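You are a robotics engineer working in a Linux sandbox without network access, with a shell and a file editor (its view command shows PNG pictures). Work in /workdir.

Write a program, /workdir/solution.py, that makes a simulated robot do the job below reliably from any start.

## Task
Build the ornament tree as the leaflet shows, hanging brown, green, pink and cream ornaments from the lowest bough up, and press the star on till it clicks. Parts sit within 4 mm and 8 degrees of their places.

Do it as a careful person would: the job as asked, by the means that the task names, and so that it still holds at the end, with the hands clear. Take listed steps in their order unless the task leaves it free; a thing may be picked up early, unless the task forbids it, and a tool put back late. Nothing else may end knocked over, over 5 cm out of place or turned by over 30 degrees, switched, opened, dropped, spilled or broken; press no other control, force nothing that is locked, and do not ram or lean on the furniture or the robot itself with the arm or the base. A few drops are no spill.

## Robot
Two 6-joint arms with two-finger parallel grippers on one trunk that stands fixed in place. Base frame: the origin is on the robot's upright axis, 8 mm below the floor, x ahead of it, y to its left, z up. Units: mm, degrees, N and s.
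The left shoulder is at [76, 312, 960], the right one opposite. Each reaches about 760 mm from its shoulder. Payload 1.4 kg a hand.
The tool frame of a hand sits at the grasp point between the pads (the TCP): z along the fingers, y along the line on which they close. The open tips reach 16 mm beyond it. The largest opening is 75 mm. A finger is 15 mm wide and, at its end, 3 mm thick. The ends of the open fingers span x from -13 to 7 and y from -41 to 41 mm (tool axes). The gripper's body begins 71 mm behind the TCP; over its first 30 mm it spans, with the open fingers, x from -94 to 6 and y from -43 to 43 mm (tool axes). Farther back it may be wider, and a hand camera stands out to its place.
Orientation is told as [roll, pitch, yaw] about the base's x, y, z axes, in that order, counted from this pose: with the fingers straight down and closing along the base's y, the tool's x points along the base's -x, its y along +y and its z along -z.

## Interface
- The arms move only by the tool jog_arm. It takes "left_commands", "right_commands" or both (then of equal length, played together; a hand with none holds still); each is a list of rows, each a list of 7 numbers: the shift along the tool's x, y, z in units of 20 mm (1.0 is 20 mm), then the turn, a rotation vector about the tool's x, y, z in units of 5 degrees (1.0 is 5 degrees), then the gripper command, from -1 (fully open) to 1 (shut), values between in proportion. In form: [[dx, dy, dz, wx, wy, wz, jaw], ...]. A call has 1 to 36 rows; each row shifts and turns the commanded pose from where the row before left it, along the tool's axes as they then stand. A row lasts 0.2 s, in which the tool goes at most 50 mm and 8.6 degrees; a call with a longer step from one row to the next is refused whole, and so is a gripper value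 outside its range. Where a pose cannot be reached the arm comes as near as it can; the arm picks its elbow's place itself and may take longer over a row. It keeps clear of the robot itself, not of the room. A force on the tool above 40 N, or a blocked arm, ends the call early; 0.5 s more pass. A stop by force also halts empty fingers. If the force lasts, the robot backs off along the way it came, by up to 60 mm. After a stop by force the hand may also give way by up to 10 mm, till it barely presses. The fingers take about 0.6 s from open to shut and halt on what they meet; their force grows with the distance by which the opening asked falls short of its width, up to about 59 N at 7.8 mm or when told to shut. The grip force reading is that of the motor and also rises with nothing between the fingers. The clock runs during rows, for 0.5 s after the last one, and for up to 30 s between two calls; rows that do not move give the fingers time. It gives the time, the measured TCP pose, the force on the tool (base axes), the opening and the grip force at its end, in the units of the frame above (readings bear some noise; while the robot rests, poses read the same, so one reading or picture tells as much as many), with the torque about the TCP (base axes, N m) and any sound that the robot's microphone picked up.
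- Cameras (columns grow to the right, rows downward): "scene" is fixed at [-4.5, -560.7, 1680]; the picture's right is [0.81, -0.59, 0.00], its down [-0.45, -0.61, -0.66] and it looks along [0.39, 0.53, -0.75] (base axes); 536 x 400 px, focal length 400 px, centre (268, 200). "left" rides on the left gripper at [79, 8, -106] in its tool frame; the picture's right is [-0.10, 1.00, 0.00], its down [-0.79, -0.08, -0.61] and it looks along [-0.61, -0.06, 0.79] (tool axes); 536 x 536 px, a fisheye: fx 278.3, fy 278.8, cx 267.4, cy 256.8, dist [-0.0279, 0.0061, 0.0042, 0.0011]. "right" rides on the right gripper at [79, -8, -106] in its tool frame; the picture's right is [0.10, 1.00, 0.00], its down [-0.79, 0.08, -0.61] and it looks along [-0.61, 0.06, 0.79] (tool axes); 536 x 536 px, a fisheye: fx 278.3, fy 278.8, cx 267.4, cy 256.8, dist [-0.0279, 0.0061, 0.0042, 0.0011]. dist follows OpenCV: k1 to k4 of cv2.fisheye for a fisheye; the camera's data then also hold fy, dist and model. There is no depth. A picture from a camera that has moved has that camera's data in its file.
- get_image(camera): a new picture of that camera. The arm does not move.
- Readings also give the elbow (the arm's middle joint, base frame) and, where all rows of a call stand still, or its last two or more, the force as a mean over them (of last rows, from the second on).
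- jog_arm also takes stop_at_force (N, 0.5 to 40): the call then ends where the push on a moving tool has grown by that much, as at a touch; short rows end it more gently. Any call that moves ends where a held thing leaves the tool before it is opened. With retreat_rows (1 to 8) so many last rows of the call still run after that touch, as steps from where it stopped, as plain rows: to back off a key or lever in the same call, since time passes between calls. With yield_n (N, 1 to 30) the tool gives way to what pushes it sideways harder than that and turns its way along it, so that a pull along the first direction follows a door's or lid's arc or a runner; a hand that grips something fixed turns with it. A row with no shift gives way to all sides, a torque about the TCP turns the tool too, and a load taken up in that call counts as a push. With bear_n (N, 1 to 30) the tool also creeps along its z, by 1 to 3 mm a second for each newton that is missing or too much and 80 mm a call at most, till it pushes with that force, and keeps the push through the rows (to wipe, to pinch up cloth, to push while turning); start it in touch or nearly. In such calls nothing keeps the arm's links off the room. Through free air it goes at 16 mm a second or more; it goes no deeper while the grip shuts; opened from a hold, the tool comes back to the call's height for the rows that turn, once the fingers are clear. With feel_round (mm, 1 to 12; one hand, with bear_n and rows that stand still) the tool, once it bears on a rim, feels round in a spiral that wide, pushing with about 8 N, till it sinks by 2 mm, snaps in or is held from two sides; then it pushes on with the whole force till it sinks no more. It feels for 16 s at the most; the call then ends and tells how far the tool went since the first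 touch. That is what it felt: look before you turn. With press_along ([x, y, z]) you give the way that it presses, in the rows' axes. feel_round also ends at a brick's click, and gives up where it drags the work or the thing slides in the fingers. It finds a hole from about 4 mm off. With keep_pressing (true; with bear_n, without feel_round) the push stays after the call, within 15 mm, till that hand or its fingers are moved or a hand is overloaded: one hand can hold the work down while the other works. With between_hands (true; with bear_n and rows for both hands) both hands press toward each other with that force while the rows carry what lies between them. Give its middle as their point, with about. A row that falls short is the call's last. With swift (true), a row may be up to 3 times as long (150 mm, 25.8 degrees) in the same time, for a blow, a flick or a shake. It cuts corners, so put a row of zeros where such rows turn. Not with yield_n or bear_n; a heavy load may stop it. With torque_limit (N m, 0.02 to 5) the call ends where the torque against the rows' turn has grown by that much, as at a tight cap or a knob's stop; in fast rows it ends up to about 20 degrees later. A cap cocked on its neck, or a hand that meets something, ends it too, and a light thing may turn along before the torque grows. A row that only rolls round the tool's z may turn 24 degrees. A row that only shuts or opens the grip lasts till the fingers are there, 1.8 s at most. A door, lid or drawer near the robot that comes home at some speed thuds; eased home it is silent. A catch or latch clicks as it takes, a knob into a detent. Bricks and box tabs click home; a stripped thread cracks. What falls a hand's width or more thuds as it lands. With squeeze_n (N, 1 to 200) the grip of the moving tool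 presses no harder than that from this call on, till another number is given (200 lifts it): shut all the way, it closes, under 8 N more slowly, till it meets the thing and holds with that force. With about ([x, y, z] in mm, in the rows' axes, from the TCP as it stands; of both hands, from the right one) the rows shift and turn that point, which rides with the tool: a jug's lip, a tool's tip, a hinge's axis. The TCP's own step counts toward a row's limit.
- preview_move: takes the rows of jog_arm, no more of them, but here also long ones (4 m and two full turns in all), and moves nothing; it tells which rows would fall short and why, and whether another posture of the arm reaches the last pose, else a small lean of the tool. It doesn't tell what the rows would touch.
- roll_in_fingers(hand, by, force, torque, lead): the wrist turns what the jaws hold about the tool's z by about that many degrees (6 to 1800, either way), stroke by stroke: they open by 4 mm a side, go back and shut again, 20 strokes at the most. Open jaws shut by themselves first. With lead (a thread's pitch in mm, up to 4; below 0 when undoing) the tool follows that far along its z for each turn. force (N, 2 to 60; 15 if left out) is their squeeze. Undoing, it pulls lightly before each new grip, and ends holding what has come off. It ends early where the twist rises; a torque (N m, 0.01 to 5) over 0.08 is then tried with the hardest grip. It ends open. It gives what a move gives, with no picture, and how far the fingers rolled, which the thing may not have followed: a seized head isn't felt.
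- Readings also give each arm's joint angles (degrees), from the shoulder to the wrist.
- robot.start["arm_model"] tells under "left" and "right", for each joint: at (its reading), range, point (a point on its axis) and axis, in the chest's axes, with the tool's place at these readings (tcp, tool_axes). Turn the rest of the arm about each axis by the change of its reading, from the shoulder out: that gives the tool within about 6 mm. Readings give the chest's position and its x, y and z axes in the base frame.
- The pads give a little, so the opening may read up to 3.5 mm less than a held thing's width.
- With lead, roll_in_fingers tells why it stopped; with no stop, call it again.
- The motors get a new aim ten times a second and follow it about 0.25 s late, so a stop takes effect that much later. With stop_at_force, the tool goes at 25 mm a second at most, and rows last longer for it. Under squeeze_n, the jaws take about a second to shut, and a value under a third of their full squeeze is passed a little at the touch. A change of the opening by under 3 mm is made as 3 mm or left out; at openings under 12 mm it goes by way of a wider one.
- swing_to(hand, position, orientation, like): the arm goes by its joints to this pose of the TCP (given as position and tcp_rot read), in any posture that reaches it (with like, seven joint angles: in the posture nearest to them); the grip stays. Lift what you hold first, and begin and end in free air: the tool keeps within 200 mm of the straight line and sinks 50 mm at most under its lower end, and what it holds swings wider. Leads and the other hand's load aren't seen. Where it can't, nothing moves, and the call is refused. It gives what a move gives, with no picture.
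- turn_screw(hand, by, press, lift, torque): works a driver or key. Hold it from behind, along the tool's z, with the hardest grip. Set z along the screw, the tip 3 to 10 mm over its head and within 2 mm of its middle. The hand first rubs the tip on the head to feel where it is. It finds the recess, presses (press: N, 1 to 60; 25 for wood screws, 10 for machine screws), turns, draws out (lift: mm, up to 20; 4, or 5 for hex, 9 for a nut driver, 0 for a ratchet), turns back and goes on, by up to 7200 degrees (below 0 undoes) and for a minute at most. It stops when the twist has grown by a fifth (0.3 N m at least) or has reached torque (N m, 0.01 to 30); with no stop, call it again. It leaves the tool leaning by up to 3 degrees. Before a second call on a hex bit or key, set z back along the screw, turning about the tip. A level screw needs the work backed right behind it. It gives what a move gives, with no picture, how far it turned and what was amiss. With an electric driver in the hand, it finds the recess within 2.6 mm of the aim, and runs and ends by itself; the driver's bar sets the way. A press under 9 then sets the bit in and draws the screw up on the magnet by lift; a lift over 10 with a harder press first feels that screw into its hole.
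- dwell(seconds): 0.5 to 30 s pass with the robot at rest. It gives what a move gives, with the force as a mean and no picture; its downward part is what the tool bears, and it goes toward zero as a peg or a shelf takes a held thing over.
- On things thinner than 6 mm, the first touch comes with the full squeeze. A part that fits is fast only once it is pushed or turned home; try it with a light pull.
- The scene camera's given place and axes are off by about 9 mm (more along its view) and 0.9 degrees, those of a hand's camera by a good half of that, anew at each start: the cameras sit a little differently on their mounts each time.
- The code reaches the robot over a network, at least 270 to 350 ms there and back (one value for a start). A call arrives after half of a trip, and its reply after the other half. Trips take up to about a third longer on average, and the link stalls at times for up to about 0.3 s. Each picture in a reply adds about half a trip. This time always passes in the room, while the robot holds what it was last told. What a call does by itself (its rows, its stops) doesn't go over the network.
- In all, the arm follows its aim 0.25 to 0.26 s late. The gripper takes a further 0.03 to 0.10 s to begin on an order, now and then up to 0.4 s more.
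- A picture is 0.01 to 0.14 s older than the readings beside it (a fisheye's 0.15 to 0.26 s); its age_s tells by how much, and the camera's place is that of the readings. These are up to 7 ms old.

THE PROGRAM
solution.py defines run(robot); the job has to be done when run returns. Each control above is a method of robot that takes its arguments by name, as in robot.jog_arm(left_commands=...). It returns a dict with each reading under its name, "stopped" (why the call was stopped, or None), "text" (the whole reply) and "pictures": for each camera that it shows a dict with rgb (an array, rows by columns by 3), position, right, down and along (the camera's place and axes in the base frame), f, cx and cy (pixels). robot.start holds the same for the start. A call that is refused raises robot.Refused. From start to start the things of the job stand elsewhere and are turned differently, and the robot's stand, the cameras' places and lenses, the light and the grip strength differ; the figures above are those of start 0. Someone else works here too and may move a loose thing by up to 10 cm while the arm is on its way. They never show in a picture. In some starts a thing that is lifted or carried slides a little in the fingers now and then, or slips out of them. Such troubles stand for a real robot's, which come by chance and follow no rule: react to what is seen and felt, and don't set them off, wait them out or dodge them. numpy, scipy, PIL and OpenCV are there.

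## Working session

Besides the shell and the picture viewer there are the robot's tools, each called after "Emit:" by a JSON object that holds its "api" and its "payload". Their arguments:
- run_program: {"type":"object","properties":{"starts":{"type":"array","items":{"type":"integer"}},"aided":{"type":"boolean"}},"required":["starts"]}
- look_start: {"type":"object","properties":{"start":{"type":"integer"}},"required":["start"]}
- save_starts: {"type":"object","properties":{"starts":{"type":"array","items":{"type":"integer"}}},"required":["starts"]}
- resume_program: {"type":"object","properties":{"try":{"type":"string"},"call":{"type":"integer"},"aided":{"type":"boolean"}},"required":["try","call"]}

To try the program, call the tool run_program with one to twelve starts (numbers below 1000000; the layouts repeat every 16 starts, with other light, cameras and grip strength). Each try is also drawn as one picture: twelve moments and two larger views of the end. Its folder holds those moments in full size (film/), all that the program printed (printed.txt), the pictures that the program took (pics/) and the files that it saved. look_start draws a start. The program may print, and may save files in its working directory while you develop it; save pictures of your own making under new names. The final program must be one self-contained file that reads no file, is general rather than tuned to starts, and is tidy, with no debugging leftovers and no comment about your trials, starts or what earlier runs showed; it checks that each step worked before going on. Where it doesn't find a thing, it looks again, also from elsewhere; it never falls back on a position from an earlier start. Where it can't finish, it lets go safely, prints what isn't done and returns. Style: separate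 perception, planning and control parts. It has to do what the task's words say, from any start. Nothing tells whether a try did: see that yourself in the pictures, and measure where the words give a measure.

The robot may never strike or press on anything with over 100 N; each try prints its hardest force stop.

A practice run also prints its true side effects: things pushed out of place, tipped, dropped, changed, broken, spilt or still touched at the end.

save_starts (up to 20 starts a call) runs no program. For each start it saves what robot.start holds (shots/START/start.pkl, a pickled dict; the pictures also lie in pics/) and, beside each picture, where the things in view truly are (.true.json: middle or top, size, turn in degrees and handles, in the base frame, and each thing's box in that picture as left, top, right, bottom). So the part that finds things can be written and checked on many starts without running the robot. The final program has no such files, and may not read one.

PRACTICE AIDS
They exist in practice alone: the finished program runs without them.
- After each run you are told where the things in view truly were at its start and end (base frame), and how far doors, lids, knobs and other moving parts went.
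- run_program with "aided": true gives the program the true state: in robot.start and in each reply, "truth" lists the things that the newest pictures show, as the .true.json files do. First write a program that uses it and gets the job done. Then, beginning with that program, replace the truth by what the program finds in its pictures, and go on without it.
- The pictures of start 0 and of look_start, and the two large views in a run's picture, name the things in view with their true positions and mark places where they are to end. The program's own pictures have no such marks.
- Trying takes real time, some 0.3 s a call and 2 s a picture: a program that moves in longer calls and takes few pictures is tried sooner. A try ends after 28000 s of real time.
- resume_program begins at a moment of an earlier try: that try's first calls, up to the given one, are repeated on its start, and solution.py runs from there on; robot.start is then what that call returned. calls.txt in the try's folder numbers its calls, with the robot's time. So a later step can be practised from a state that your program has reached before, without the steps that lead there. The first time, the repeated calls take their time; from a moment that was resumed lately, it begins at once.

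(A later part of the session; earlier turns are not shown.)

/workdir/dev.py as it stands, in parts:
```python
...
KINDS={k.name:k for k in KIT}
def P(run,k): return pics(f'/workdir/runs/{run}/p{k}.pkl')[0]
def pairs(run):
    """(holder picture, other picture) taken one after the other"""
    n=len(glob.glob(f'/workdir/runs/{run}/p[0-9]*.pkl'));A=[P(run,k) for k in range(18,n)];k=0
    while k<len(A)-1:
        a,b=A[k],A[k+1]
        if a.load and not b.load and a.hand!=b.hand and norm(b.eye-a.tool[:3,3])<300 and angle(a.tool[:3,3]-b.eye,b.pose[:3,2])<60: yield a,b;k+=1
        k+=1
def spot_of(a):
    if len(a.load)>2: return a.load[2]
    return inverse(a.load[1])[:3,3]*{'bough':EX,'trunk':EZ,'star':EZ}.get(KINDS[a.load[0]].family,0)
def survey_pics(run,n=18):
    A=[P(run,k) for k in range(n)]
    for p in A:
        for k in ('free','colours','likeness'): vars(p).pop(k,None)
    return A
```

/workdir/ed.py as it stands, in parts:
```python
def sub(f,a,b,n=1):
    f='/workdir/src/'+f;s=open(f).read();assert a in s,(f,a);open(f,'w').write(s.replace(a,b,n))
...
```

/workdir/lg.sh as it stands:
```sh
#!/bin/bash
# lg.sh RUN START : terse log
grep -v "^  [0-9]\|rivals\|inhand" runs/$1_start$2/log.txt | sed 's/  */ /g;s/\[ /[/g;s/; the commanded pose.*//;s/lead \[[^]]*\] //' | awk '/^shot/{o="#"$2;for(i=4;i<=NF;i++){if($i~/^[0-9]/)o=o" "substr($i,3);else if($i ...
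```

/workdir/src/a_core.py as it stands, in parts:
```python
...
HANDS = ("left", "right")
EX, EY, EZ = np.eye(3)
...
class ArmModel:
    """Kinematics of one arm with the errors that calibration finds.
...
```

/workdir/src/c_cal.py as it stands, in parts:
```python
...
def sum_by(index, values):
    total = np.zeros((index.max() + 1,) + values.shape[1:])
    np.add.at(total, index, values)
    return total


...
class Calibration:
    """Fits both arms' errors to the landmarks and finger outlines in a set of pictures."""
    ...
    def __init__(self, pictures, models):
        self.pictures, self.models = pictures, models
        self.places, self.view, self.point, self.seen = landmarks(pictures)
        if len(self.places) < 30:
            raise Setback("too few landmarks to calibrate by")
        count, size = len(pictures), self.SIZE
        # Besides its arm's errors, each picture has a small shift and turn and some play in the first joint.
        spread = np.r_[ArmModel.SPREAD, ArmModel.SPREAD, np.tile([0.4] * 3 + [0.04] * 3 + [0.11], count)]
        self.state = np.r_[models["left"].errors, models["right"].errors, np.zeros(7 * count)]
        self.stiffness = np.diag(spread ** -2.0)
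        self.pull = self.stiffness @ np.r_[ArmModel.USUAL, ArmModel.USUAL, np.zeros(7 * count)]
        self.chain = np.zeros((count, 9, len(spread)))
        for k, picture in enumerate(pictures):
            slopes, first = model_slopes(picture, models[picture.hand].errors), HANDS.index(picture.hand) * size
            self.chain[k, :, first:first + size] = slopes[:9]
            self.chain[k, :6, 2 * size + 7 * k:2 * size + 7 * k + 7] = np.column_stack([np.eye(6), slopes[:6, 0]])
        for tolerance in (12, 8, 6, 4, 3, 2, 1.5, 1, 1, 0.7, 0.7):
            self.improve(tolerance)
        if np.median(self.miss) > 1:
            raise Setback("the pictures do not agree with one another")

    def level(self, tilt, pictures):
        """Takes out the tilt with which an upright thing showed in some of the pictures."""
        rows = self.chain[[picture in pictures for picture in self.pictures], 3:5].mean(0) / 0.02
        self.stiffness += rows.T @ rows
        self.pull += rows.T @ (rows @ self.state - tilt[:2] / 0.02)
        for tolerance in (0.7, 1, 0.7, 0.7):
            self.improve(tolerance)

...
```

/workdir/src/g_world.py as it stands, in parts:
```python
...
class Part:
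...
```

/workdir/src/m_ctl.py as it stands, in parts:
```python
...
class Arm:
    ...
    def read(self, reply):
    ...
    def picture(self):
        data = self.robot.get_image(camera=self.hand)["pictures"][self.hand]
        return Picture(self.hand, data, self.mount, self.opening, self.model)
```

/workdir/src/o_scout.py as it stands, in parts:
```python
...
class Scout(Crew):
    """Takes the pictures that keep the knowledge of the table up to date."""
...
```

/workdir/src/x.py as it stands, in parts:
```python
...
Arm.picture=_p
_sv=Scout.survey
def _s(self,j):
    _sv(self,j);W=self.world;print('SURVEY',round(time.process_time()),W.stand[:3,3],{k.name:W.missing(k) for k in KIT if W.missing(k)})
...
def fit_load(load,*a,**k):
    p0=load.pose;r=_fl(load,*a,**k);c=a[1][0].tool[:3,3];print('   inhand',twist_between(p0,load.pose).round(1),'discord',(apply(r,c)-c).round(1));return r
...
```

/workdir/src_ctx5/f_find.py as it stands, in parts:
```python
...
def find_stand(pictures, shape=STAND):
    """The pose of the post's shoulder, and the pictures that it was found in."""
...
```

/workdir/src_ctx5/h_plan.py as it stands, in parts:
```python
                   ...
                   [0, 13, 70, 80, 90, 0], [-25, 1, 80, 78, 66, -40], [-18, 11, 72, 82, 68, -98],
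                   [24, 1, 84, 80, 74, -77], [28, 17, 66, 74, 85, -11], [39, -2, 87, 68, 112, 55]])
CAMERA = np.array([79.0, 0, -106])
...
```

```bash
cd /workdir && cat > /tmp/e.py <<'EOF'
from ed import *
sub('h_plan.py','''[24, 1, 84, 80, 74, -77], [28, 17, 66, 74, 85, -11], [39, -2, 87, 68, 112, 55]])''','''[24, 1, 84, 80, 74, -77], [61, 21, 69, 62, 114, -91], [28, 17, 66, 74, 85, -11],
                   [24, 27, 54, 81, 78, 98], [35, 26, 55, 65, 87, 58]])''')
sub('c_cal.py','''        if np.median(self.miss) > 1:
''','''        hands = np.array([picture.hand for picture in pictures])[self.view]
        shared = np.intersect1d(*(self.point[(hands == hand) & (self.miss < 1)] for hand in HANDS))
        if np.median(self.miss) > 1 or len(shared) < 20:
''')
sub('x.py',"_sv=Scout.survey\n","""_lv=Calibration.level
def _l(self,*a):
    _lv(self,*a);n=len(self.pictures)/2;both=(sum_by(self.point,1.*(self.view<n)*(self.miss<1))>0)&(sum_by(self.point,1.*(self.view>=n)*(self.miss<1))>0);print('LINKS',both.sum())
Calibration.level=_l
_sv=Scout.survey
""")
EOF
PYTHONPATH=. python3 /tmp/e.py; sed -i 's/for k in range(18,n)\]/for k in range(22,n)]/' dev.py; ./mk.sh 5400 src/[a-z]_*.py src/x.py; cat > t24.py <<'EOF'
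# smoke test of the logging wrappers
exec(open('dev.py').read());exec(open('src/x.py').read());os.chdir('/tmp')
A=survey_pics('017_start16');M={h:ArmModel(h) for h in HANDS};C=Calibration(A,M);st,v=find_stand(A);C.level(np.degrees(np.cross(EZ,st[:3,2])),v)
a,b=P('015_start14',54),P('015_start14',55)
def f():
    def g(): print(fit_load(Part(KINDS[a.load[0]],a.load[1]),spot_of(a),[a,b],(),True).shape)
    g()
f()
EOF
timeout 200 python3 t24.py
```

```text
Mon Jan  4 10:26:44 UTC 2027
   rivals [0.82 0.8  0.82] [  1.1  -0.5   8.9   0.6   0.5 113.3]
LINKS 55
   rivals [0.73 0.74 0.72 0.73] [-0.3 -1.3 -0.  -3.4 -0.7 -3. ]
shot 0 f 0.77 brown0.70 wood0.56 wire0.92
   inhand [ 0.8 -0.  -1.1  2.6  3.8 -0.7] discord [-0.8 -5.3 -2.4]
(4, 4)
```

Emit:
{"api": "run_program", "payload": {"starts": [16,17,18,19,22,44]}}

```text
start 16: the program ran to its end; ended at 558 s after 199 calls; force stops 0; side effects: none; picture: runs/018_start16/film.png
truly, at the start (base frame, mm): ornament tree stand middle [405.0, 221.0, 876.0], turned -66.0 degrees; turned trunk middle [399.0, -121.0, 798.0], turned 27.0 degrees; longest fir bough middle [478.0, 545.0, 781.0], turned -82.0 degrees; little brown paper ball middle [272.0, 59.0, 765.0], turned 88.0 degrees; little brown paper ball middle [353.0, -33.0, 804.0], turned 11.0 degrees; trunk bead middle [485.0, -151.0, 783.0], turned -78.0 degrees; long fir bough middle [416.0, 535.0, 781.0], turned -82.0 degrees; little green paper ball middle [647.0, -240.0, 765.0], turned -161.0 degrees; little green paper ball middle [323.0, -208.0, 759.0], turned 110.0 degrees; trunk bead middle [548.0, -137.0, 783.0], turned -78.0 degrees; short fir bough middle [354.0, 526.0, 781.0], turned -82.0 degrees; little pink paper drop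 middle [519.0, 35.0, 804.0], turned -78.0 degrees; little pink paper drop middle [535.0, -43.0, 804.0], turned -78.0 degrees; trunk bead middle [612.0, -124.0, 783.0], turned -78.0 degrees; shortest fir bough middle [283.0, 571.0, 781.0], turned -82.0 degrees; little cream paper drop middle [591.0, 51.0, 804.0], turned -78.0 degrees
truly, at the end (base frame, mm): ornament tree stand middle [404.0, 220.0, 876.0], turned -68.0 degrees; turned trunk middle [404.0, 219.0, 802.0], turned 111.0 degrees; longest fir bough middle [404.0, 219.0, 842.0], turned 111.0 degrees; little brown paper ball middle [562.0, 272.0, 786.0], turned -128.0 degrees; little brown paper ball middle [353.0, -33.0, 804.0], turned 11.0 degrees; trunk bead middle [485.0, -151.0, 783.0], turned -78.0 degrees; long fir bough middle [416.0, 535.0, 781.0], turned -82.0 degrees; little green paper ball middle [647.0, -240.0, 765.0], turned -161.0 degrees; little green paper ball middle [323.0, -208.0, 759.0], turned 110.0 degrees; trunk bead middle [548.0, -137.0, 783.0], turned -78.0 degrees; short fir bough middle [354.0, 526.0, 781.0], turned -82.0 degrees; little pink paper drop middle [519.0, 35.0, 804.0], turned -78.0 degrees; little pink paper drop middle [535.0, -43.0, 804.0], turned -78.0 degrees; trunk bead middle [612.0, -124.0, 783.0], turned -78.0 degrees; shortest fir bough middle [283.0, 571.0, 781.0], turned -82.0 degrees; little cream paper drop middle [591.0, 51.0, 804.0], turned -78.0 degrees

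start 17: the program ran to its end; ended at 2059 s after 747 calls; force stops 0; side effects: none; picture: runs/018_start17/film.png
truly, at the start (base frame, mm): ornament tree stand middle [566.0, -35.0, 877.0], turned 162.0 degrees; turned trunk middle [492.0, -494.0, 765.0], turned 160.0 degrees; longest fir bough middle [657.0, 286.0, 782.0], turned -106.0 degrees; little brown paper ball middle [389.0, -462.0, 766.0], turned 173.0 degrees; little brown paper ball middle [370.0, -263.0, 805.0], turned 91.0 degrees; trunk bead middle [394.0, -341.0, 784.0], turned -108.0 degrees; long fir bough middle [597.0, 304.0, 782.0], turned -106.0 degrees; little green paper ball middle [447.0, -174.0, 805.0], turned -108.0 degrees; little green paper ball middle [319.0, -438.0, 767.0], turned 17.0 degrees; trunk bead middle [456.0, -361.0, 784.0], turned -108.0 degrees; short fir bough middle [537.0, 322.0, 782.0], turned -106.0 degrees; little pink paper drop middle [517.0, -197.0, 805.0], turned -108.0 degrees; little pink paper drop middle [492.0, -273.0, 805.0], turned -108.0 degrees; trunk bead middle [517.0, -381.0, 784.0], turned -108.0 degrees; shortest fir bough middle [491.0, 392.0, 782.0], turned -106.0 degrees; little cream paper drop middle [587.0, -220.0, 805.0], turned -108.0 degrees
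truly, at the end (base frame, mm): ornament tree stand middle [562.0, -30.0, 877.0], turned 157.0 degrees; turned trunk middle [562.0, -30.0, 803.0], turned -112.0 degrees; longest fir bough middle [562.0, -30.0, 843.0], turned -23.0 degrees; little brown paper ball middle [664.0, -72.0, 806.0], turned -22.0 degrees; little brown paper ball middle [461.0, 13.0, 806.0], turned 157.0 degrees; trunk bead middle [562.0, -30.0, 912.0], turned -113.0 degrees; long fir bough middle [562.0, -30.0, 889.0], turned -113.0 degrees; little green paper ball middle [527.0, -115.0, 852.0], turned -112.0 degrees; little green paper ball middle [599.0, 54.0, 852.0], turned -114.0 degrees; trunk bead middle [562.0, -31.0, 865.0], turned -113.0 degrees; short fir bough middle [562.0, -30.0, 936.0], turned -23.0 degrees; little pink paper drop middle [496.0, -1.0, 899.0], turned 157.0 degrees; little pink paper drop middle [628.0, -59.0, 899.0], turned -29.0 degrees; trunk bead middle [562.0, -30.0, 959.0], turned -114.0 degrees; shortest fir bough middle [562.0, -30.0, 984.0], turned -113.0 degrees; little cream paper drop middle [540.0, -80.0, 945.0], turned -114.0 degrees

start 18: the program ran to its end; ended at 513 s after 181 calls; force stops 0; side effects: none; picture: runs/018_start18/film.png
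truly, at the start (base frame, mm): ornament tree stand middle [466.0, 286.0, 876.0], turned 3.0 degrees; turned trunk middle [317.0, -88.0, 798.0], turned -60.0 degrees; longest fir bough middle [475.0, 590.0, 781.0], turned -86.0 degrees; little brown paper ball middle [321.0, 57.0, 804.0], turned -84.0 degrees; little brown paper ball middle [329.0, -22.0, 804.0], turned -84.0 degrees; trunk bead middle [414.0, -109.0, 783.0], turned -84.0 degrees; long fir bough middle [412.0, 586.0, 781.0], turned -86.0 degrees; little green paper ball middle [368.0, -231.0, 766.0], turned -135.0 degrees; little green paper ball middle [399.0, -58.0, 804.0], turned -168.0 degrees; trunk bead middle [479.0, -103.0, 783.0], turned -84.0 degrees; short fir bough middle [349.0, 581.0, 781.0], turned -86.0 degrees; little pink paper drop middle [468.0, 72.0, 804.0], turned -84.0 degrees; little pink paper drop middle [476.0, -7.0, 804.0], turned -84.0 degrees; trunk bead middle [544.0, -96.0, 783.0], turned -84.0 degrees; shortest fir bough middle [282.0, 632.0, 781.0], turned -86.0 degrees; little cream paper drop middle [542.0, 80.0, 804.0], turned -84.0 degrees
truly, at the end (base frame, mm): ornament tree stand middle [463.0, 290.0, 876.0], turned -1.0 degrees; turned trunk middle [462.0, 290.0, 802.0], turned -2.0 degrees; longest fir bough middle [463.0, 290.0, 842.0], turned 89.0 degrees; little brown paper ball middle [321.0, 57.0, 804.0], turned -84.0 degrees; little brown paper ball middle [329.0, -22.0, 804.0], turned -84.0 degrees; trunk bead middle [414.0, -109.0, 783.0], turned -84.0 degrees; long fir bough middle [412.0, 586.0, 781.0], turned -86.0 degrees; little green paper ball middle [368.0, -231.0, 766.0], turned -135.0 degrees; little green paper ball middle [399.0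, -58.0, 804.0], turned -168.0 degrees; trunk bead middle [479.0, -103.0, 783.0], turned -84.0 degrees; short fir bough middle [349.0, 581.0, 781.0], turned -86.0 degrees; little pink paper drop middle [468.0, 72.0, 804.0], turned -84.0 degrees; little pink paper drop middle [476.0, -7.0, 804.0], turned -84.0 degrees; trunk bead middle [544.0, -96.0, 783.0], turned -84.0 degrees; shortest fir bough middle [282.0, 632.0, 781.0], turned -86.0 degrees; little cream paper drop middle [542.0, 80.0, 804.0], turned -84.0 degrees

start 19: the program ran to its end; ended at 1051 s after 399 calls; force stops 0; side effects: fir trunk on the floor; picture: runs/018_start19/film.png
truly, at the start (base frame, mm): ornament tree stand middle [447.0, 13.0, 864.0], turned -107.0 degrees; turned trunk middle [231.0, -440.0, 752.0], turned 158.0 degrees; longest fir bough middle [643.0, 262.0, 769.0], turned -99.0 degrees; little brown paper ball middle [321.0, -139.0, 792.0], turned -83.0 degrees; little brown paper ball middle [300.0, -256.0, 792.0], turned -110.0 degrees; trunk bead middle [340.0, -371.0, 771.0], turned -110.0 degrees; long fir bough middle [581.0, 272.0, 769.0], turned -99.0 degrees; little green paper ball middle [396.0, -205.0, 792.0], turned -110.0 degrees; little green paper ball middle [370.0, -281.0, 792.0], turned -110.0 degrees; trunk bead middle [401.0, -393.0, 771.0], turned -110.0 degrees; short fir bough middle [519.0, 282.0, 769.0], turned -99.0 degrees; little pink paper drop middle [466.0, -230.0, 792.0], turned -110.0 degrees; little pink paper drop middle [439.0, -305.0, 792.0], turned -110.0 degrees; trunk bead middle [462.0, -414.0, 771.0], turned -110.0 degrees; shortest fir bough middle [465.0, 347.0, 769.0], turned -99.0 degrees; little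 cream paper drop middle [536.0, -255.0, 792.0], turned -110.0 degrees
truly, at the end (base frame, mm): ornament tree stand middle [447.0, 13.0, 864.0], turned -107.0 degrees; longest fir bough middle [643.0, 262.0, 769.0], turned -99.0 degrees; little brown paper ball middle [321.0, -139.0, 792.0], turned -83.0 degrees; little brown paper ball middle [300.0, -256.0, 792.0], turned -110.0 degrees; trunk bead middle [340.0, -371.0, 771.0], turned -110.0 degrees; long fir bough middle [581.0, 272.0, 769.0], turned -99.0 degrees; little green paper ball middle [396.0, -205.0, 792.0], turned -110.0 degrees; little green paper ball middle [370.0, -281.0, 792.0], turned -110.0 degrees; trunk bead middle [401.0, -393.0, 771.0], turned -110.0 degrees; short fir bough middle [519.0, 282.0, 769.0], turned -99.0 degrees; little pink paper drop middle [466.0, -230.0, 792.0], turned -110.0 degrees; little pink paper drop middle [439.0, -305.0, 792.0], turned -110.0 degrees; trunk bead middle [462.0, -414.0, 771.0], turned -110.0 degrees; shortest fir bough middle [465.0, 347.0, 769.0], turned -99.0 degrees; little cream paper drop middle [536.0, -255.0, 792.0], turned -110.0 degrees; little cream paper drop middle [509.0, -330.0, 792.0], turned -110.0 degrees

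start 22: the program ran to its end; ended at 1303 s after 444 calls; force stops 0; side effects: none; picture: runs/018_start22/film.png
truly, at the start (base frame, mm): ornament tree stand middle [327.0, 204.0, 874.0], turned 113.0 degrees; turned trunk middle [331.0, -173.0, 796.0], turned -92.0 degrees; longest fir bough middle [399.0, 476.0, 778.0], turned -93.0 degrees; little brown paper ball middle [252.0, 49.0, 763.0], turned 19.0 degrees; little brown paper ball middle [257.0, -230.0, 801.0], turned -36.0 degrees; trunk bead middle [338.0, -225.0, 781.0], turned -77.0 degrees; long fir bough middle [336.0, 479.0, 778.0], turned -93.0 degrees; little green paper ball middle [298.0, -55.0, 801.0], turned -77.0 degrees; little green paper ball middle [481.0, -311.0, 763.0], turned -140.0 degrees; trunk bead middle [401.0, -211.0, 781.0], turned -77.0 degrees; short fir bough middle [273.0, 483.0, 778.0], turned -93.0 degrees; little pink paper drop middle [370.0, -39.0, 802.0], turned -77.0 degrees; little pink paper drop middle [387.0, -117.0, 802.0], turned -77.0 degrees; trunk bead middle [465.0, -197.0, 781.0], turned -77.0 degrees; shortest fir bough middle [214.0, 542.0, 778.0], turned -93.0 degrees; little cream paper drop middle [442.0, -22.0, 802.0], turned -77.0 degrees
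truly, at the end (base frame, mm): ornament tree stand middle [325.0, 205.0, 874.0], turned 113.0 degrees; turned trunk middle [325.0, 205.0, 800.0], turned -67.0 degrees; longest fir bough middle [325.0, 205.0, 840.0], turned -67.0 degrees; little brown paper ball middle [366.0, 103.0, 798.0], turned -69.0 degrees; little brown paper ball middle [615.0, -75.0, 763.0], turned 136.0 degrees; trunk bead middle [338.0, -225.0, 781.0], turned -77.0 degrees; long fir bough middle [336.0, 479.0, 778.0], turned -93.0 degrees; little green paper ball middle [298.0, -55.0, 801.0], turned -77.0 degrees; little green paper ball middle [481.0, -311.0, 763.0], turned -140.0 degrees; trunk bead middle [401.0, -211.0, 781.0], turned -77.0 degrees; short fir bough middle [273.0, 483.0, 778.0], turned -93.0 degrees; little pink paper drop middle [370.0, -39.0, 802.0], turned -77.0 degrees; little pink paper drop middle [387.0, -117.0, 802.0], turned -77.0 degrees; trunk bead middle [465.0, -197.0, 781.0], turned -77.0 degrees; shortest fir bough middle [214.0, 542.0, 778.0], turned -93.0 degrees; little cream paper drop middle [442.0, -22.0, 802.0], turned -77.0 degrees

start 44: the program ran to its end; ended at 1902 s after 700 calls; force stops 0; side effects: none; picture: runs/018_start44/film.png
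truly, at the start (base frame, mm): ornament tree stand middle [562.0, 130.0, 876.0], turned -110.0 degrees; turned trunk middle [449.0, -336.0, 765.0], turned 1.0 degrees; longest fir bough middle [637.0, 520.0, 781.0], turned -80.0 degrees; little brown paper ball middle [368.0, -56.0, 804.0], turned -89.0 degrees; little brown paper ball middle [369.0, -136.0, 804.0], turned -89.0 degrees; trunk bead middle [446.0, -230.0, 783.0], turned -89.0 degrees; long fir bough middle [574.0, 509.0, 781.0], turned -80.0 degrees; little green paper ball middle [374.0, -271.0, 804.0], turned 130.0 degrees; little green paper ball middle [443.0, -135.0, 804.0], turned -89.0 degrees; trunk bead middle [511.0, -229.0, 783.0], turned -89.0 degrees; short fir bough middle [512.0, 498.0, 781.0], turned -80.0 degrees; little pink paper drop middle [516.0, -54.0, 804.0], turned -89.0 degrees; little pink paper drop middle [517.0, -134.0, 804.0], turned -89.0 degrees; trunk bead middle [576.0, -229.0, 783.0], turned -89.0 degrees; shortest fir bough middle [441.0, 542.0, 781.0], turned -80.0 degrees; little cream paper drop middle [590.0, -53.0, 804.0], turned -89.0 degrees
truly, at the end (base frame, mm): ornament tree stand middle [555.0, 134.0, 876.0], turned -113.0 degrees; turned trunk middle [555.0, 134.0, 802.0], turned 157.0 degrees; longest fir bough middle [555.0, 134.0, 842.0], turned 67.0 degrees; little brown paper ball middle [511.0, 34.0, 805.0], turned -120.0 degrees; little brown paper ball middle [599.0, 235.0, 805.0], turned -114.0 degrees; trunk bead middle [446.0, -230.0, 784.0], turned -89.0 degrees; long fir bough middle [555.0, 134.0, 889.0], turned 157.0 degrees; little green paper ball middle [639.0, 97.0, 852.0], turned 160.0 degrees; little green paper ball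 middle [471.0, 172.0, 852.0], turned -12.0 degrees; trunk bead middle [438.0, 58.0, 763.0], turned 169.0 degrees; short fir bough middle [512.0, 498.0, 781.0], turned -80.0 degrees; little pink paper drop middle [516.0, -54.0, 804.0], turned -89.0 degrees; little pink paper drop middle [517.0, -134.0, 804.0], turned -89.0 degrees; trunk bead middle [555.0, 134.0, 864.0], turned -23.0 degrees; shortest fir bough middle [441.0, 542.0, 781.0], turned -80.0 degrees; little cream paper drop middle [590.0, -53.0, 804.0], turned -89.0 degrees
```

```bash
cd /workdir; for s in 16 17 18 19 22 44; do echo "--- $s"; grep -h "LINKS\|SURVEY\|Trying\|Giving\|complete\|^!!" runs/018_start$s/log.txt | sed 's/lead \[[^]]*\] //;s/  */ /g' | cut -c1-200; done
```

```text
--- 16
LINKS 300
SURVEY 77 [403.4 227.69 987.45] {}
Trying again: the place of the brown ball is not to be seen.
Trying again: found no free way for the arm.
Trying again: found no free way for the arm.
Giving up: found no free way for the arm.
--- 17
LINKS 384
SURVEY 75 [566.36 -39.48 985.1 ] {}
Trying again: the short bough is not to be seen in the fingers.
Trying again: found no way to place the cream drop.
Trying again: found no way to place the cream drop.
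Trying again: found no way to place the cream drop.
Giving up: found no way to place the cream drop.
--- 18
LINKS 431
SURVEY 80 [461.27 286.62 982.86] {}
Trying again: the longest bough is not to be seen in the fingers.
Trying again: found no free way for the arm.
Trying again: found no free way for the arm.
Trying again: found no free way for the arm.
Giving up: found no free way for the arm.
--- 19
LINKS 314
SURVEY 73 [444.05 8.77 976. ] {}
!!230 r n19 [ 398.6 33. 1062.9] F [ 0. -1. 0.] w 0.0 heard: thud, thud, thud stopped in row 10 (right hand): the held thing left the tool; the commanded pose is now the measured one
Trying again: the trunk slipped out of the right hand.
!!402 r n33 [251.7 -74.6 826.3] F [-2. -4. 1.] w 74.9 right hand out of reach, approached as far as the arm can: row 3 (row 3: the arm would meet the robot's body; short by 10.0 mm and 3.0 degrees)
Trying again: the right arm was held up on its way.
Trying again: found no trunk.
Giving up: found no trunk.
--- 22
LINKS 456
SURVEY 66 [332.28 204.28 982.48] {}
Trying again: the brown ball is no longer where it was.
Trying again: the place of the brown ball is not to be seen.
Trying again: the brown ball is not in its place.
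!!1278 l n35 [332.4 -52.8 996. ] F [-0. -1. 1.] w 58.2 left hand out of reach, approached as far as the arm can: row 3 (row 3: the arm would meet the other arm; short by 18.0 mm and 2.0 degrees)
Giving up: the left arm was held up on its way.
--- 44
LINKS 359
SURVEY 72 [568.19 129.38 984.15] {}
Trying again: the longest bough did not go onto the post.
Trying again: the longest bough did not go onto the post.
Trying again: the brown ball is not in its place.
Trying again: the bead is not to be seen in the fingers.
Trying again: the bead is not to be seen in the fingers.
Trying again: found no way to place the bead.
Giving up: the bead is not to be seen in the fingers.
```

View /workdir/runs/018_start17/film.png

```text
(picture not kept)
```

```bash
cd /workdir && for s in 16 18; do ./lg.sh 018 $s 700; echo; grep -B3 "no free way" runs/018_start$s/log.txt | cut -c1-130 | sed 's/  */ /g' | head -14; done
```

```text
LINKS 300 SURVEY 77 [403.4 227.69 987.45] {} #0 81; 
===== trunk 156.2 78 10:32:57 #1 59h83; PICK 1 -1.4 0 [-1. 4. 11.] [0.95 0.32 0. ] [0.27 -0.79 -0.55] #2 68; ROUTE left 0.0 #3 76 81; HOVER [-7. 6.3 -4.8 -0.2 0.1 0.3] #4 73 80; HOVER [0.2 -0.2 1.8 -0.3 0.1 -0. ] #5 69 82; ENTRY [-0.4 0.1 -12.2 -0. -0.2 -0.2] SEAT [-0.4 0.4 2.8 0.8 -1. 0.2] #6 91; CONFIRM [-0.3 0.4 -1.4 0.3 0.1 6.7] [-2.1 -1.9 1.9 -0.1] #7 80; 
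===== longest bough 251.3 114 10:35:18 #8 73w89h79; PICK 1 -7.2 0 [-9. 0. 11.] [0. 1. 0.] [0.26 0. -0.96] #9 81w79h77; PASS -4.7 [30. -2. 0.] [0. 0. 1.] [-0.02 1. -0. ] #10 54w75h67; #11 67w76h77; ROUTE right 0.0 #12 77w87h90 88; HOVER [7.8 1.9 3.1 0.5 2.4 -0.1] #13 76w85h89 89; HOVER [-0.4 -0.4 2.2 -0.1 0. 0.5] #14 78w86h59 82; ENTRY [-0.1 0.3 -10.1 -0.1 0.4 -0.2] SEAT [-0.1 0.3 1.2 0.1 0.3 0.3] #15 75w94; CONFIRM [-0.6 -0.8 0.3 -1.5 -0. -0.9] [-2.2 -2.3 0.2 -0.6] 
===== brown ball 388.3 124 10:37:42 #16 77w64; PICK -1 -3.1 0 [-3. 5. -0.] [-0.81 -0.52 0.27] [0.55 -0.84 0.03] #17 81w81; PASS -2.7 [1. 1. 2.] [0.45 -0.89 0.02] [-0.45 -0.25 -0.85] #18 79w89; #19 72w89; ROUTE left 0.0 #20 64w74 53 68w54; HOVER [0.2 2. 1.6 1.1 -1.1 11.6] ROUTE left 2.75 #21 58w76 59 33w34; 
Trying again: the place of the brown ball is not to be seen. 
Trying again: found no free way for the arm. 
Trying again: found no free way for the arm. 
Giving up: found no free way for the arm. Not done: brown ball, brown ball, bead, long bough, green ball, green ball, bead, short bough, pink drop, pink drop, bead, shortest bough, cream drop, cream drop, star. 

Trying again: the place of the brown ball is not to be seen.
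 502 l n5 [351.8 350.9 805. ] lead [ 1. 1.4 -0.7 -0.1 0.1 -0.1] F [-1. -1. 1.] w 41.0 
 510 l n34 [478.2 -17.9 888. ] lead [ 0.5 0.8 -1.6 0.2 -0.1 0. ] F [-3. 2. -1.] w 41.0 
Trying again: found no free way for the arm.
 515 l n5 [478.2 -17.9 888. ] lead [ 0.5 0.8 -1.6 0.2 -0.1 0. ] F [-4. 3. 0.] w 41.0 
 519 l n15 [492.3 -7.8 907.1] lead [ 0.9 0.7 0.1 -0.2 -0.4 0.1] F [ 2. -1. -1.] w 41.0 
Trying again: found no free way for the arm.
 524 l n5 [492.3 -7.7 906.8] lead [ 0.9 0.6 0.4 -0.2 -0.5 0.2] F [ 2. -0. -1.] w 41.0 
 527 l n6 [538.6 -86.3 891.8] lead [ 0.7 0.4 -2.8 0. 0.3 -0.2] F [-4. 3. -1.] w 41.0 
Giving up: found no free way for the arm.
LINKS 431 #0 62w84; SURVEY 80 [461.27 286.62 982.86] {} #1 81; 
===== trunk 172.9 82 10:33:10 #2 71h89; PICK 1 -1.3 0 [1. -3. 10.] [-0.93 -0.36 0. ] [-0.33 0.85 -0.41] #3 64; ROUTE left 0.0 #4 70 78; HOVER [1.9 0.5 -2.3 0.4 0.3 -0.1] #5 69 83; HOVER [0.5 0.1 1.2 0.1 -0.3 0.1] #6 64h60 78; ENTRY [-0.4 0.1 -14.3 0.3 -0.3 -1.6] SEAT [-0.8 1.5 -2.3 0. 0.1 0.2] #7 75; CONFIRM [0.1 0.4 -1.7 0.1 -0. 1.4] [1.1 2.2 2.3 -0. ] #8 81; 
===== longest bough 272.6 113 10:35:32 #9 79w83h90; PICK 1 -6.5 0 [-47. 0. 6.] [0. 1. 0.] [0.77 0. -0.63] #10 50w86; PASS -3.5 [28. -3. -0.] [0. -0. 1.] [-0.11 0.99 0. ] #11 29w14; 
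Trying again: the longest bough is not to be seen in the fingers. #12 56w54h77; #13 74; 
===== longest bough 358.8 122 10:37:11 PASS -3.5 [28. -3. -0.] [0. -0. 1.] [-0.11 0.99 0. ] #14 46w47h16; #15 48w20; ROUTE right 0.0 #16 71w51h73 85; HOVER [-5.2 -2.5 -0.1 0.1 0.2 -0.8] #17 68w13h78 84; HOVER [-0.7 -0.9 3. 0.1 -0.9 -0.1] #18 71w74h29 77; ENTRY [0.3 -0.7 -11.9 -0. 0.5 0.2] SEAT [0.1 0.1 0.1 -0.2 0.2 0. ] #19 77w88; CONFIRM [-1.4 0.3 -0.4 1.4 -0. -0.8] [1.5 5.5 0.8 -0.9] 
===== brown ball 471.2 131 10:38:57 
Trying again: found no free way for the arm. 
===== brown ball 476.9 134 10:39:04 
Trying again: found no free way for the arm. 
===== brown ball 482.1 137 10:39:11 
Trying again: found no free way for the arm. 
===== brown ball 487.7 140 10:39:17 
Giving up: found no free way for the arm. Not done: brown ball, brown ball, bead, long bough, green ball, green ball, bead, short bough, pink drop, pink drop, bead, shortest bough, cream drop, cream drop, star. 

CONFIRM [-1.4 0.3 -0.4 1.4 -0. -0.8] [ 1.5 5.5 0.8 -0.9]
===== brown ball 471.2 131 10:38:57
 477 l n13 [369.7 77.5 856.1] lead [-1.1 0.5 2.8 0. 0. -0.4] F [-2. 2. -1.] w 33.0 
Trying again: found no free way for the arm.
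===== brown ball 476.9 134 10:39:04
 482 l n3 [384.1 89.2 866.5] lead [-0.8 1.5 3.9 0.1 -0.3 -0.4] F [ 2. -3. 0.] w 33.0 
Trying again: found no free way for the arm.
===== brown ball 482.1 137 10:39:11
 488 l n5 [360.9 62.3 858.2] lead [-1.6 1.1 1.6 0.3 0.1 -0.6] F [1. 0. 1.] w 33.0 
Trying again: found no free way for the arm.
===== brown ball 487.7 140 10:39:17
Giving up: found no free way for the arm.
```

```bash
cd /workdir && sed -n '/===== trunk/,/Trying/p' runs/018_start19/log.txt | head -34 | sed 's/lead \[[^]]*\] //;s/  */ /g' | cut -c1-120; grep -B8 "left the tool" runs/015_start14/log.txt | sed 's/lead \[[^]]*\] //;s/  */ /g' | cut -c1-120
```

```text
===== trunk 173.0 74 10:33:03
 178 r n13 [ 276.5 -433.6 814.2] F [0. 0. 2.] w 75.0 
 183 r n16 [ 217.6 -448. 824.4] F [ 1. -0. 0.] w 75.0 
shot 1 examine 0.84 walnut0.84 hole0.85
 rivals [0.82 0.69 0.84 0.41 0.41 0.41] [-1.2 1.5 2.7 3.1 10.5 1. ]
PICK -1 -3.7 0 [ -5. 2. -18.] [-0.43 -0.9 0. ] [ 0.79 -0.38 0.48]
 189 r n1 [ 217.3 -448.1 824.8] F [-1. -0. 0.] w 47.1 
 196 r n32 [ 222.2 -420.3 805. ] F [0. 0. 1.] w 47.1 
shot 2 take 0.88 walnut0.89
 rivals [0.88] [-0.1 -1.4 0.5 0. -0. -0.1]
 199 r n6 [ 223. -426.6 760.1] F [-1. -0. 2.] w 47.1 
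 200 r n1 [ 224.9 -424.9 760.3] F [-1. -2. 1.] w 47.1 
 201 r n1 {'squeeze_n': 30} [ 224.4 -425. 760.3] F [ 1. -0. 0.] w 36.4 
 204 r n7 [ 221.1 -423.7 805.5] F [ 1. -1. -1.] w 36.3 
 210 r n28 [ 512.6 -124. 892.1] F [ 3. 0. -0.] w 36.3 
 215 l n20 [549.6 -86.1 951.1] F [-4. 2. -0.] w 75.0 
 rivals [0.76 0.67 0.75] [-0.2 0. 0.2 2.3 -0.4 -2.4]
shot 3 hold_out 0.79 walnut0.82 hole0.65
 inhand [-0.2 -0. -0.2 2.6 -0. 2.1] discord [ 1.2 -2.8 0.8]
PASS -2.6 [-1. -2. 8.] [-0.9 0.44 0. ] [ 0.39 0.81 -0.44]
 226 r n36 [ 399.4 22.3 1222. ] F [-2. -1. -4.] w 36.3 
!!230 r n19 [ 398.6 33. 1062.9] F [ 0. -1. 0.] w 0.0 heard: thud, thud, thud stopped in row 10 (right hand): the held th
Trying again: the trunk slipped out of the right hand.
===== trunk 215.2 81 10:34:02
 238 l n28 [ 219.5 431.6 1105.6] F [1. 0. 2.] w 75.0 
 242 r n18 [ 222.4 -433.6 1100.8] F [ 0. -0. -1.] w 11.1 
 243 l n1 [ 219.5 431.5 1105.6] F [ 1. -0. 2.] w 75.0 
 246 l n7 [ 295.7 402.6 1074.3] F [-1. -0. -1.] w 75.0 
 250 l n13 [ 417.6 419.2 1071.5] F [-3. 0. -2.] w 75.0 
 253 l n8 [ 450.9 276.4 1088.6] F [ 2. -0. 0.] w 75.0 
 256 l n13 [ 397.9 314.9 1064.3] F [-1. -1. -2.] w 75.0 
 260 l n8 [ 361.7 378.7 1096. ] F [-1. -0. -2.] w 75.0 
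 263 l n11 [ 413.2 409.9 1082.7] F [-3. -1. -2.] w 75.0 
 267 l n11 [ 344.3 148.4 1067.1] F [ 2. -1. 1.] w 75.0 
PICK 1 -5.8 0 [ 4. 0. 11.] [0. 1. 0.] [-0.34 0. -0.94]
 803 l n1 [391.9 513.1 833.8] F [ 1. 1. -0.] w 36.9 
 810 l n31 [413.8 475.7 826.5] F [ 4. 2. -2.] w 36.9 
shot 45 take 0.83 fir0.78 wire0.93 hole0.83
 rivals [0.84] [ 1.1 -1.6 -0. 0. 0.1 -0. ]
 812 l n6 [415.9 475.7 783. ] F [-1. 0. 0.] w 36.9 
 814 l n1 [415.6 474.5 781.6] F [ 0. -0. 1.] w 36.9 
 815 l n1 {'squeeze_n': 200} [416. 474.3 781.8] F [-0. 0. 0.] w 23.6 
!!817 l n8 [415.6 473.8 814. ] F [ 0. 0. -2.] w 0.0 stopped in row 6 (left hand): the held thing left the tool; the comm
```

```bash
cd /workdir && ./lg.sh 018 22 800 | tail -n +3; echo; ./lg.sh 018 44 900 | tail -n +3
```

```text
===== longest bough 258.3 101 10:35:27 #8 69w92h81; PICK 1 -8.9 3 [4. 0. 11.] [0. 1. 0.] [-0.34 0. -0.94] #9 85w93h68; PASS -6.9 [-21. -3. 0.] [0. -0. -1.] [0.04 1. -0. ] #10 68w94h38; #11 68w93h00; ROUTE right 2.8 #12 79w84h79 84; HOVER [-0.3 -0.7 0.8 0.2 0.1 0.7] #13 79w86h75 84; HOVER [-0.1 -1.3 2.9 0.8 -0.2 0.7] #14 79w88h80 85; HOVER [0.8 -0.9 0.7 -0.3 -0. -0.2] #15 75w85h17 83; ENTRY [-0.1 0.4 -13.8 -0.6 -0.1 0.7] SEAT [0.2 1.9 -0.9 -0.3 0.1 -0. ] #16 81w86; CONFIRM [-0.6 0.3 -1.3 0.9 -0.2 0.9] [0.4 5.7 1.5 0.4] 
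===== brown ball 422.7 118 10:38:14 #17 81w67; PICK 1 -2.5 0 [0. -2. 1.] [0.99 0.12 0.06] [-0.06 0.78 -0.62] #18 61w54; ROUTE left 0.0 #19 63w83 81 50w67; HOVER [-0.5 0.8 -3.7 0.3 0.3 -1.6] #20 63w84 81 48w63; HOVER [0.4 -0.4 -0. -0.7 -0.7 -0.7] #21 71w48; CONFIRM [1. -6.5 -4.4 -4. -0.7 -1.4] [-1.2 0.1 -0.4 -3.4] 
===== brown ball 491.8 128 10:39:21 #22 62w46; PICK 1 -3.5 0 [1. -4. 5.] [0.97 -0.04 -0.23] [-0.17 0.57 -0.8 ] #23 00w00; 
Trying again: the brown ball is no longer where it was. 
===== brown ball 516.3 130 10:39:40 #24 26w00; #25 77w84; PICK 1 -1.5 0 [1. -0. 2.] [-0.13 -0.99 0.04] [-0.4 0.01 -0.92] #26 63w50; ROUTE left 0.0 #27 54w60 79 43w03; 
Trying again: the place of the brown ball is not to be seen. #28 59w67; #29 76w53; 
===== brown ball 738.2 190 10:43:57 ROUTE left 0.0 #30 56w65 76 70w67; HOVER [-2.2 -5.8 13.6 1.8 2.1 1.4] #31 44w52 77 69w74; HOVER [-3.7 10.4 -10.2 -1.6 -0.5 -1. ] #32 53w58 76 67w57; HOVER [5.6 -0.9 2.3 -0.9 -0.6 1.2] #33 50w61 78 65w63; HOVER [4. -8.3 6.6 1.8 1.5 -1.2] #34 10w15; CONFIRM [-2.2 2.9 2.3 -0.7 8.5 -32.8] [-2.1 0.4 0.1 2.7] 
Trying again: the brown ball is not in its place. #35 66w57; 
===== brown ball 853.7 205 10:45:27 #36 07w09; CONFIRM [0.9 -2.2 4.7 3. 6.4 -37. ] [-2.5 -3.3 3.5 2. ] #37 69w76; PICK 1 -1.6 0 [1. 0. 3.] [0.39 0.89 -0.22] [-0.42 -0.04 -0.91] #38 48w23; ROUTE left 0.0 #39 62w64 78 68w83; HOVER [-5.2 4.2 12.1 -34.5 0.2 -9.7] PASS -4.8 [-2. -1. 0.] [0.09 -0.73 -0.68] [0.96 0.26 -0.15] #40 69w72; PASS -12.5 [-1. 3. 4.] [-0.76 0.48 -0.44] [0.15 -0.53 -0.83] #41 67w81; #42 66w68; PASS -9.9 [5. -2. 2.] [0.48 0.54 -0.69] [-0.87 0.43 -0.26] #43 72w77; #44 58w53; PASS -5.0 [-3. 1. -1.] [-0.07 0.73 0.68] [0.89 -0.26 0.37] #45 73w78; #46 76w86; PASS -3.4 [1. -1. 3.] [0.92 0.35 -0.16] [-0.29 0.36 -0.89] #47 73w61; PASS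 -6.5 [3. 2. 3.] [-0.12 0.82 -0.56] [-0.71 -0.46 -0.53] 
!!1278 l n35 [332.4 -52.8 996. ] F [-0. -1. 1.] w 58.2 left hand out of reach, approached as far as the arm can: row 3 (row 3: the arm would meet the other arm; short by 18.0 mm and 2.0 degrees) 
Giving up: the left arm was held up on its way. Not done: brown ball, bead, long bough, green ball, green ball, bead, short bough, pink drop, pink drop, bead, shortest bough, cream drop, cream drop, star. 

===== longest bough 285.7 110 10:35:50 #11 79w86h86; PICK 1 -11.0 0 [45. -5. 10.] [0. -0.89 -0.46] [-0. 0.46 -0.89] #12 84w88h87; PASS -3.9 [-29. 2. -0.] [0. 0. 1.] [0.08 -1. 0. ] #13 71w86h87; #14 74w90h87; ROUTE right 0.0 #15 73w78h79 89; HOVER [-2.9 1.4 -0.6 -0.2 -0.2 0.3] #16 74w78h77 87; HOVER [0.5 -0.1 1. 0.3 0.1 -0.1] #17 72w78h68 78; ENTRY [-0.4 0.3 -1.9 2.8 -1.9 -1.8] 
Trying again: the longest bough did not go onto the post. #18 77w73h83; #19 89; 
===== longest bough 461.5 121 10:38:55 ROUTE right 0.0 #20 60w73h90 80; HOVER [1.2 -5.9 -3.3 0.2 -0.7 1.1] #21 59w63h92 82; HOVER [1.9 -4.5 4.2 0.6 1.2 -0.3] #22 62w61h92 84; HOVER [-1.5 1. 1.1 -0. 0.6 0. ] #23 56w61h91 83; ENTRY [2. -5.2 11.7 6.4 -3.7 0.2] 
Trying again: the longest bough did not go onto the post. #24 80w38h86; #25 89; 
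===== longest bough 535.3 125 10:40:42 ROUTE right 0.0 #26 67w74h87 89; HOVER [-1.6 -2.6 0.9 -0.3 -2. -0.7] #27 67w79h83 91; HOVER [-0.4 -0.7 -0.9 -0.1 -0.2 -0.1] #28 58w78h26 85; ENTRY [0.9 -0.4 -10.8 0.2 -0.6 1.9] SEAT [1.1 -0.6 1.3 0.1 -0.6 -0.3] #29 81w91; CONFIRM [-0.3 0.4 0.1 1.6 -0.1 1. ] [0.3 4.1 2.7 -0.3] 
===== brown ball 581.0 129 10:41:42 #30 68w71; PICK -1 -1.4 0 [-3. 3. 5.] [0.72 0.7 -0.05] [0.44 -0.51 -0.73] #31 84w92; ROUTE right 0.0 #32 63w76 51 63w70; HOVER [-4.3 -3.1 -0.4 -2.2 1. -9.2] #33 69w83 52 69w77; HOVER [-0.5 -0.8 -0.2 -0.3 -2. 1. ] #34 68w78; CONFIRM [1.2 -5.9 -3.7 -2.4 -0.5 -4.6] [-0.1 -1.7 -0.8 -3. ] 
===== brown ball 649.6 137 10:42:47 #35 66w60; PICK 1 -1.6 0 [2. 3. 3.] [0.72 -0.7 0.03] [-0.54 -0.58 -0.61] #36 61w59; ROUTE left 0.0 #37 60w88 56 57w53; HOVER [-10.3 7.1 2.7 0.5 3.7 7.3] #38 60w80 60 56w68; HOVER [14.3 8.6 -9.2 -2.4 1. -1.4] #39 59w88 62 57w79; HOVER [-6.7 -1.5 2.7 0.7 -1. 0.3] #40 62w86 61 55w53; HOVER [4.2 -0.1 -0.5 -0.4 0.6 -0.3] #41 07w11; CONFIRM [5.6 1.3 1.5 1.6 -5.8 -8.2] [0.4 -2.2 2.4 -0.4] 
Trying again: the brown ball is not in its place. #42 80w57; 
===== brown ball 761.4 154 10:44:40 #43 08w15; CONFIRM [2.6 -2.5 0.8 5.6 2.7 -33.5] [1.2 -3.1 2. -0.8] #44 74w72; PICK 1 -2.1 0 [1. 1. 4.] [-0.58 0.79 -0.17] [-0.2 -0.35 -0.92] #45 59w65; ROUTE left 0.0 #46 71w82 86 74w92; HOVER [-5.6 2.3 1.8 10.2 0.3 6.7] #47 71w87 88 74w87; HOVER [1.1 -1.3 3.2 0.5 -1.8 -0.5] #48 81w70; CONFIRM [-0.5 3. -0.2 4.6 0.1 -0.1] [-2.3 0.4 0.9 1.6] 
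===== bead 982.9 200 10:48:04 #49 88h90; PICK -1 -4.2 0 [3. 1. 4.] [0.37 -0.93 0. ] [-0.55 -0.22 -0.81] #50 83h84; PASS -3.3 [1. -4. -2.] [0.92 0.38 0. ] [-0.34 0.82 0.46] #51 51; #52 54; ROUTE left 0.0 #53 75h89 80w66; HOVER [2.4 1.2 -0.8 7.1 7.8 -0.4] PASS -5.7 [0. 0. 2.] [0.43 -0.9 0. ] [-0.23 -0.11 -0.97] #54 83h92; #55 64h68; PASS -3.4 [1. -2. -1.] [0.96 0.29 0. ] [-0.28 0.93 0.23] #56 66h70; #57 65h69; ROUTE left 0.0 #58 71h84 81w58; HOVER [-1.2 -1.4 3.1 0.5 -1.1 0. ] #59 70h87 81w61; HOVER [-0.6 0.4 2.2 -0.1 -0.2 0.8] #60 71h89 79w47; ENTRY [-0.8 -0. -13.1 0.2 0.3 2.8] SEAT [0.5 0.6 1.9 0.3 -0.3 0.5] #61 89; CONFIRM [-0.4 -0. 0.1 1.5 -0.1 -0.2] [0.7 0.7 0.3 0. ] 
===== long bough 1182.9 224 10:51:47 #62 87w83h86; PICK 1 -9.1 0 [-46. 2. 10.] [0. 0.99 -0.16] [0.42 -0.14 -0.89] #63 84w91h77; PASS -3.7 [29. -3. 0.] [0. 0. 1.] [-0.01 1. -0. ] #64 62w84; #65 72w94; ROUTE right 0.0 #66 72w90h76 84w65; HOVER [-1.2 -5.8 -1.2 -0.5 0.5 -0.8] #67 71w90h76 83w71; HOVER [-0.3 0. 1.6 -0.2 -0.3 -0. ] #68 72w88h30 78w81; ENTRY [1.3 0.7 -11.2 -0.5 0. 2.4] SEAT [1.1 0.2 0. -0. -0. -0.1] #69 76w95; CONFIRM [0.1 -0.2 1. 0.1 -0.8 0.9] [2.2 -0.9 2. -0.5] 
===== green ball 1287.5 234 10:53:56 #70 73w73; PICK 1 -1.3 0 [4. 3. 4.] [0.51 -0.86 -0.02] [-0.66 -0.38 -0.65] #71 61w70; ROUTE left 0.0 #72 65w64 77w81 77w82; HOVER [-0.9 -0.1 2.4 -1.7 2.9 8.3] #73 69w70 80w83 75w75; HOVER [-1.6 -2. -0.7 -0.7 0.6 1. ] #74 69w83; CONFIRM [-1.8 0.3 -2.1 -0.4 4.5 10.2] [0.4 0.1 -0.4 0.9] 
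===== green ball 1371.6 244 10:55:09 #75 59w30; PICK -1 -5.9 0 [-1. 1. 2.] [-0.83 -0.56 -0. ] [0.4 -0.59 -0.71] #76 77w84; PASS -5.9 [-0. -3. -2.] [0.35 -0.6 0.72] [0.16 0.8 0.58] #77 58w58; #78 66w76; PASS -3.4 [-1. 6. 1.] [0.77 0.23 -0.6 ] [0.19 -0.97 -0.14] #79 60w85; #80 77w87; ROUTE right 0.0 #81 65w88 55w67 74w87; HOVER [1.1 -3.8 4.9 -0.2 -0.8 -0.2] #82 68w89 57w76 75w90; HOVER [0.6 -0.5 4.1 0.1 -0.7 0.3] #83 63w59; CONFIRM [0.2 1.8 -0.3 3.5 -0.7 1.4] [-1.4 0.1 0.8 -1. ] 
===== bead 1526.5 259 10:57:47 #84 81h86; PICK -1 -5.0 0 [-1. -3. 3.] [-0.91 0.41 0. ] [0.31 0.7 -0.65] #85 73; PASS -4.3 [-2. 1. -2.] [-0.37 -0.93 0. ] [0.81 -0.32 0.49] #86 47; ROUTE right 0.0 #87 60h47 80w68; HOVER [14.2 9.8 -3.9 -12.4 5.8 29.8] PASS -6.5 [-0. 0. -2.] [-0.03 -1. 0. ] [0.1 -0. 1. ] #88 64; #89 78h71; PASS -3.6 [1. 4. 2.] [0.99 -0.15 0. ] [-0.14 -0.9 -0.41] #90 41h60; 
Trying again: the bead is not to be seen in the fingers. #91 68h83; #92 79w74; 
===== bead 1690.0 298 11:01:29 PASS -3.2 [1. 4. 2.] [0.96 -0.27 0. ] [-0.24 -0.86 -0.45] #93 64h72; PASS -5.4 [0. 1. 2.] [0.99 -0.15 0. ] [-0.06 -0.4 -0.91] #94 65h68; #95 69h75; PASS -3.0 [2. -0. -1.] [0.23 0.97 0. ] [-0.78 0.18 0.59] #96 34h01; 
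Trying again: the bead is not to be seen in the fingers. #97 63; #98 79w80; 
===== bead 1839.9 326 11:03:57 
Trying again: found no way to place the bead. #99 35h79; 
Giving up: the bead is not to be seen in the fingers. Not done: bead, short bough, pink drop, pink drop, bead, shortest bough, cream drop, cream drop, star. 
```

```bash
cd /workdir && cat > dm.py <<'EOF'
# dm.py RUN start:i,j,k start:...
import sys,glob,cv2,numpy as np
fs=[f'runs/{sys.argv[1]}_start{a.split(":")[0]}/d{int(k):03d}.png' for a in sys.argv[2:] for k in a.split(':')[1].split(',')]
t=[im[:,k:k+300] for im in map(cv2.imread,fs) for k in range(0,im.shape[1],300)][:30];n=min(6,len(t));t+=[0*t[0]]*(-len(t)%n)
cv2.imwrite('v/d.png',np.vstack([np.hstack(t[k:k+n]) for k in range(0,len(t),n)]))
EOF
python3 dm.py 018 16:21 22:27,30,31,32,33 44:37,38,40; sed -n '/shot 37/,/shot 41/p' runs/018_start44/log.txt | grep -v rivals | sed 's/  */ /g' | cut -c1-130
```

```text
shot 37 aim_at 0.60 brown0.26 wood0.33 wire0.88 | 0.56 wood0.79 walnut0.49 | 0.57 fir0.58 wire0.53
 inhand [-4.5 -0.3 4.5 1.8 -0.5 6.3] discord [ 0.8 -1.5 0.8]
HOVER [-10.3 7.1 2.7 0.5 3.7 7.3]
 712 l n4 [606.6 269. 809.3] lead [ 2.9 0.3 1.1 0.1 -0. 0.1] F [ 3. 1. -1.] w 37.1 
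shot 38 aim_at 0.60 brown0.43 wood0.27 wire0.80 | 0.60 wood0.79 walnut0.53 | 0.56 fir0.53 wire0.68
 inhand [ 2.3 0.4 -1.8 0.6 0.9 0.8] discord [ 2.7 7. -1.9]
HOVER [14.3 8.6 -9.2 -2.4 1. -1.4]
 715 l n4 [622.1 278.1 801.5] lead [ 1.7 -0.2 -0.2 -0.6 -0. -0. ] F [-7. -3. 0.] w 37.1 
shot 39 aim_at 0.59 brown0.28 wood0.30 wire0.88 | 0.62 wood0.78 walnut0.56 | 0.57 fir0.53 wire0.79
 inhand [-1.1 -0.1 0.8 -0.6 0.3 -0.5] discord [ 1.1 -0.5 -0.6]
HOVER [-6.7 -1.5 2.7 0.7 -1. 0.3]
 718 l n2 [614.3 275.8 802.9] lead [ 2.7 0.7 1.1 -0.4 -0. -0.1] F [ 4. 1. -1.] w 37.1 
shot 40 aim_at 0.62 brown0.41 wood0.32 wire0.86 | 0.61 wood0.78 walnut0.54 | 0.55 fir0.55 wire0.53
 inhand [ 0.4 0.3 -0.3 0.4 -0.4 0.7] discord [-0.2 -1.5 0.6]
HOVER [ 4.2 -0.1 -0.5 -0.4 0.6 -0.3]
 721 l n5 [607.8 253.6 797.5] lead [ 2.8 0.6 1.9 -0.2 -0.2 0.1] F [ 3. 0. -1.] w 37.1 
 723 l n4 [607.9 253.4 788.5] lead [ 2.2 -0.2 -0.3 0. -0.2 0.3] F [-5. -1. 2.] w 37.1 
 724 l n1 [608. 253.5 788.1] lead [ 2.1 -0.2 0.1 -0.2 -0.2 0. ] F [-1. -1. 0.] w 55.1 
 726 l n6 [593.8 286. 816.8] lead [ 2.5 0.1 1.2 -0.4 -0.4 -0.1] F [ 1. -0. -2.] w 55.1 
 735 r n36 [ 606.5 -210.8 1146.9] lead [-2.9 -2.1 0.7 0.1 0.3 -0.4] F [-3. -0. -2.] w 54.9 
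 741 r n27 [ 224.5 -431.9 1098.6] lead [-3.3 0.5 0.6 0.1 0.3 -0.2] F [1. 0. 1.] w 54.9 
 743 l n6 [528.9 246.7 871.4] lead [ 1.9 -0.4 0.7 -0.5 -0.1 -0.2] F [ 2. 0. -1.] w 55.1 
 747 l n12 [549.1 192.3 885.4] lead [ 1.7 -0.6 1.3 -0.3 -0.2 0.3] F [ 3. 0. -1.] w 55.1 
shot 41 confirm 0.07 brown0.03 wood0.15 wire0.11
```

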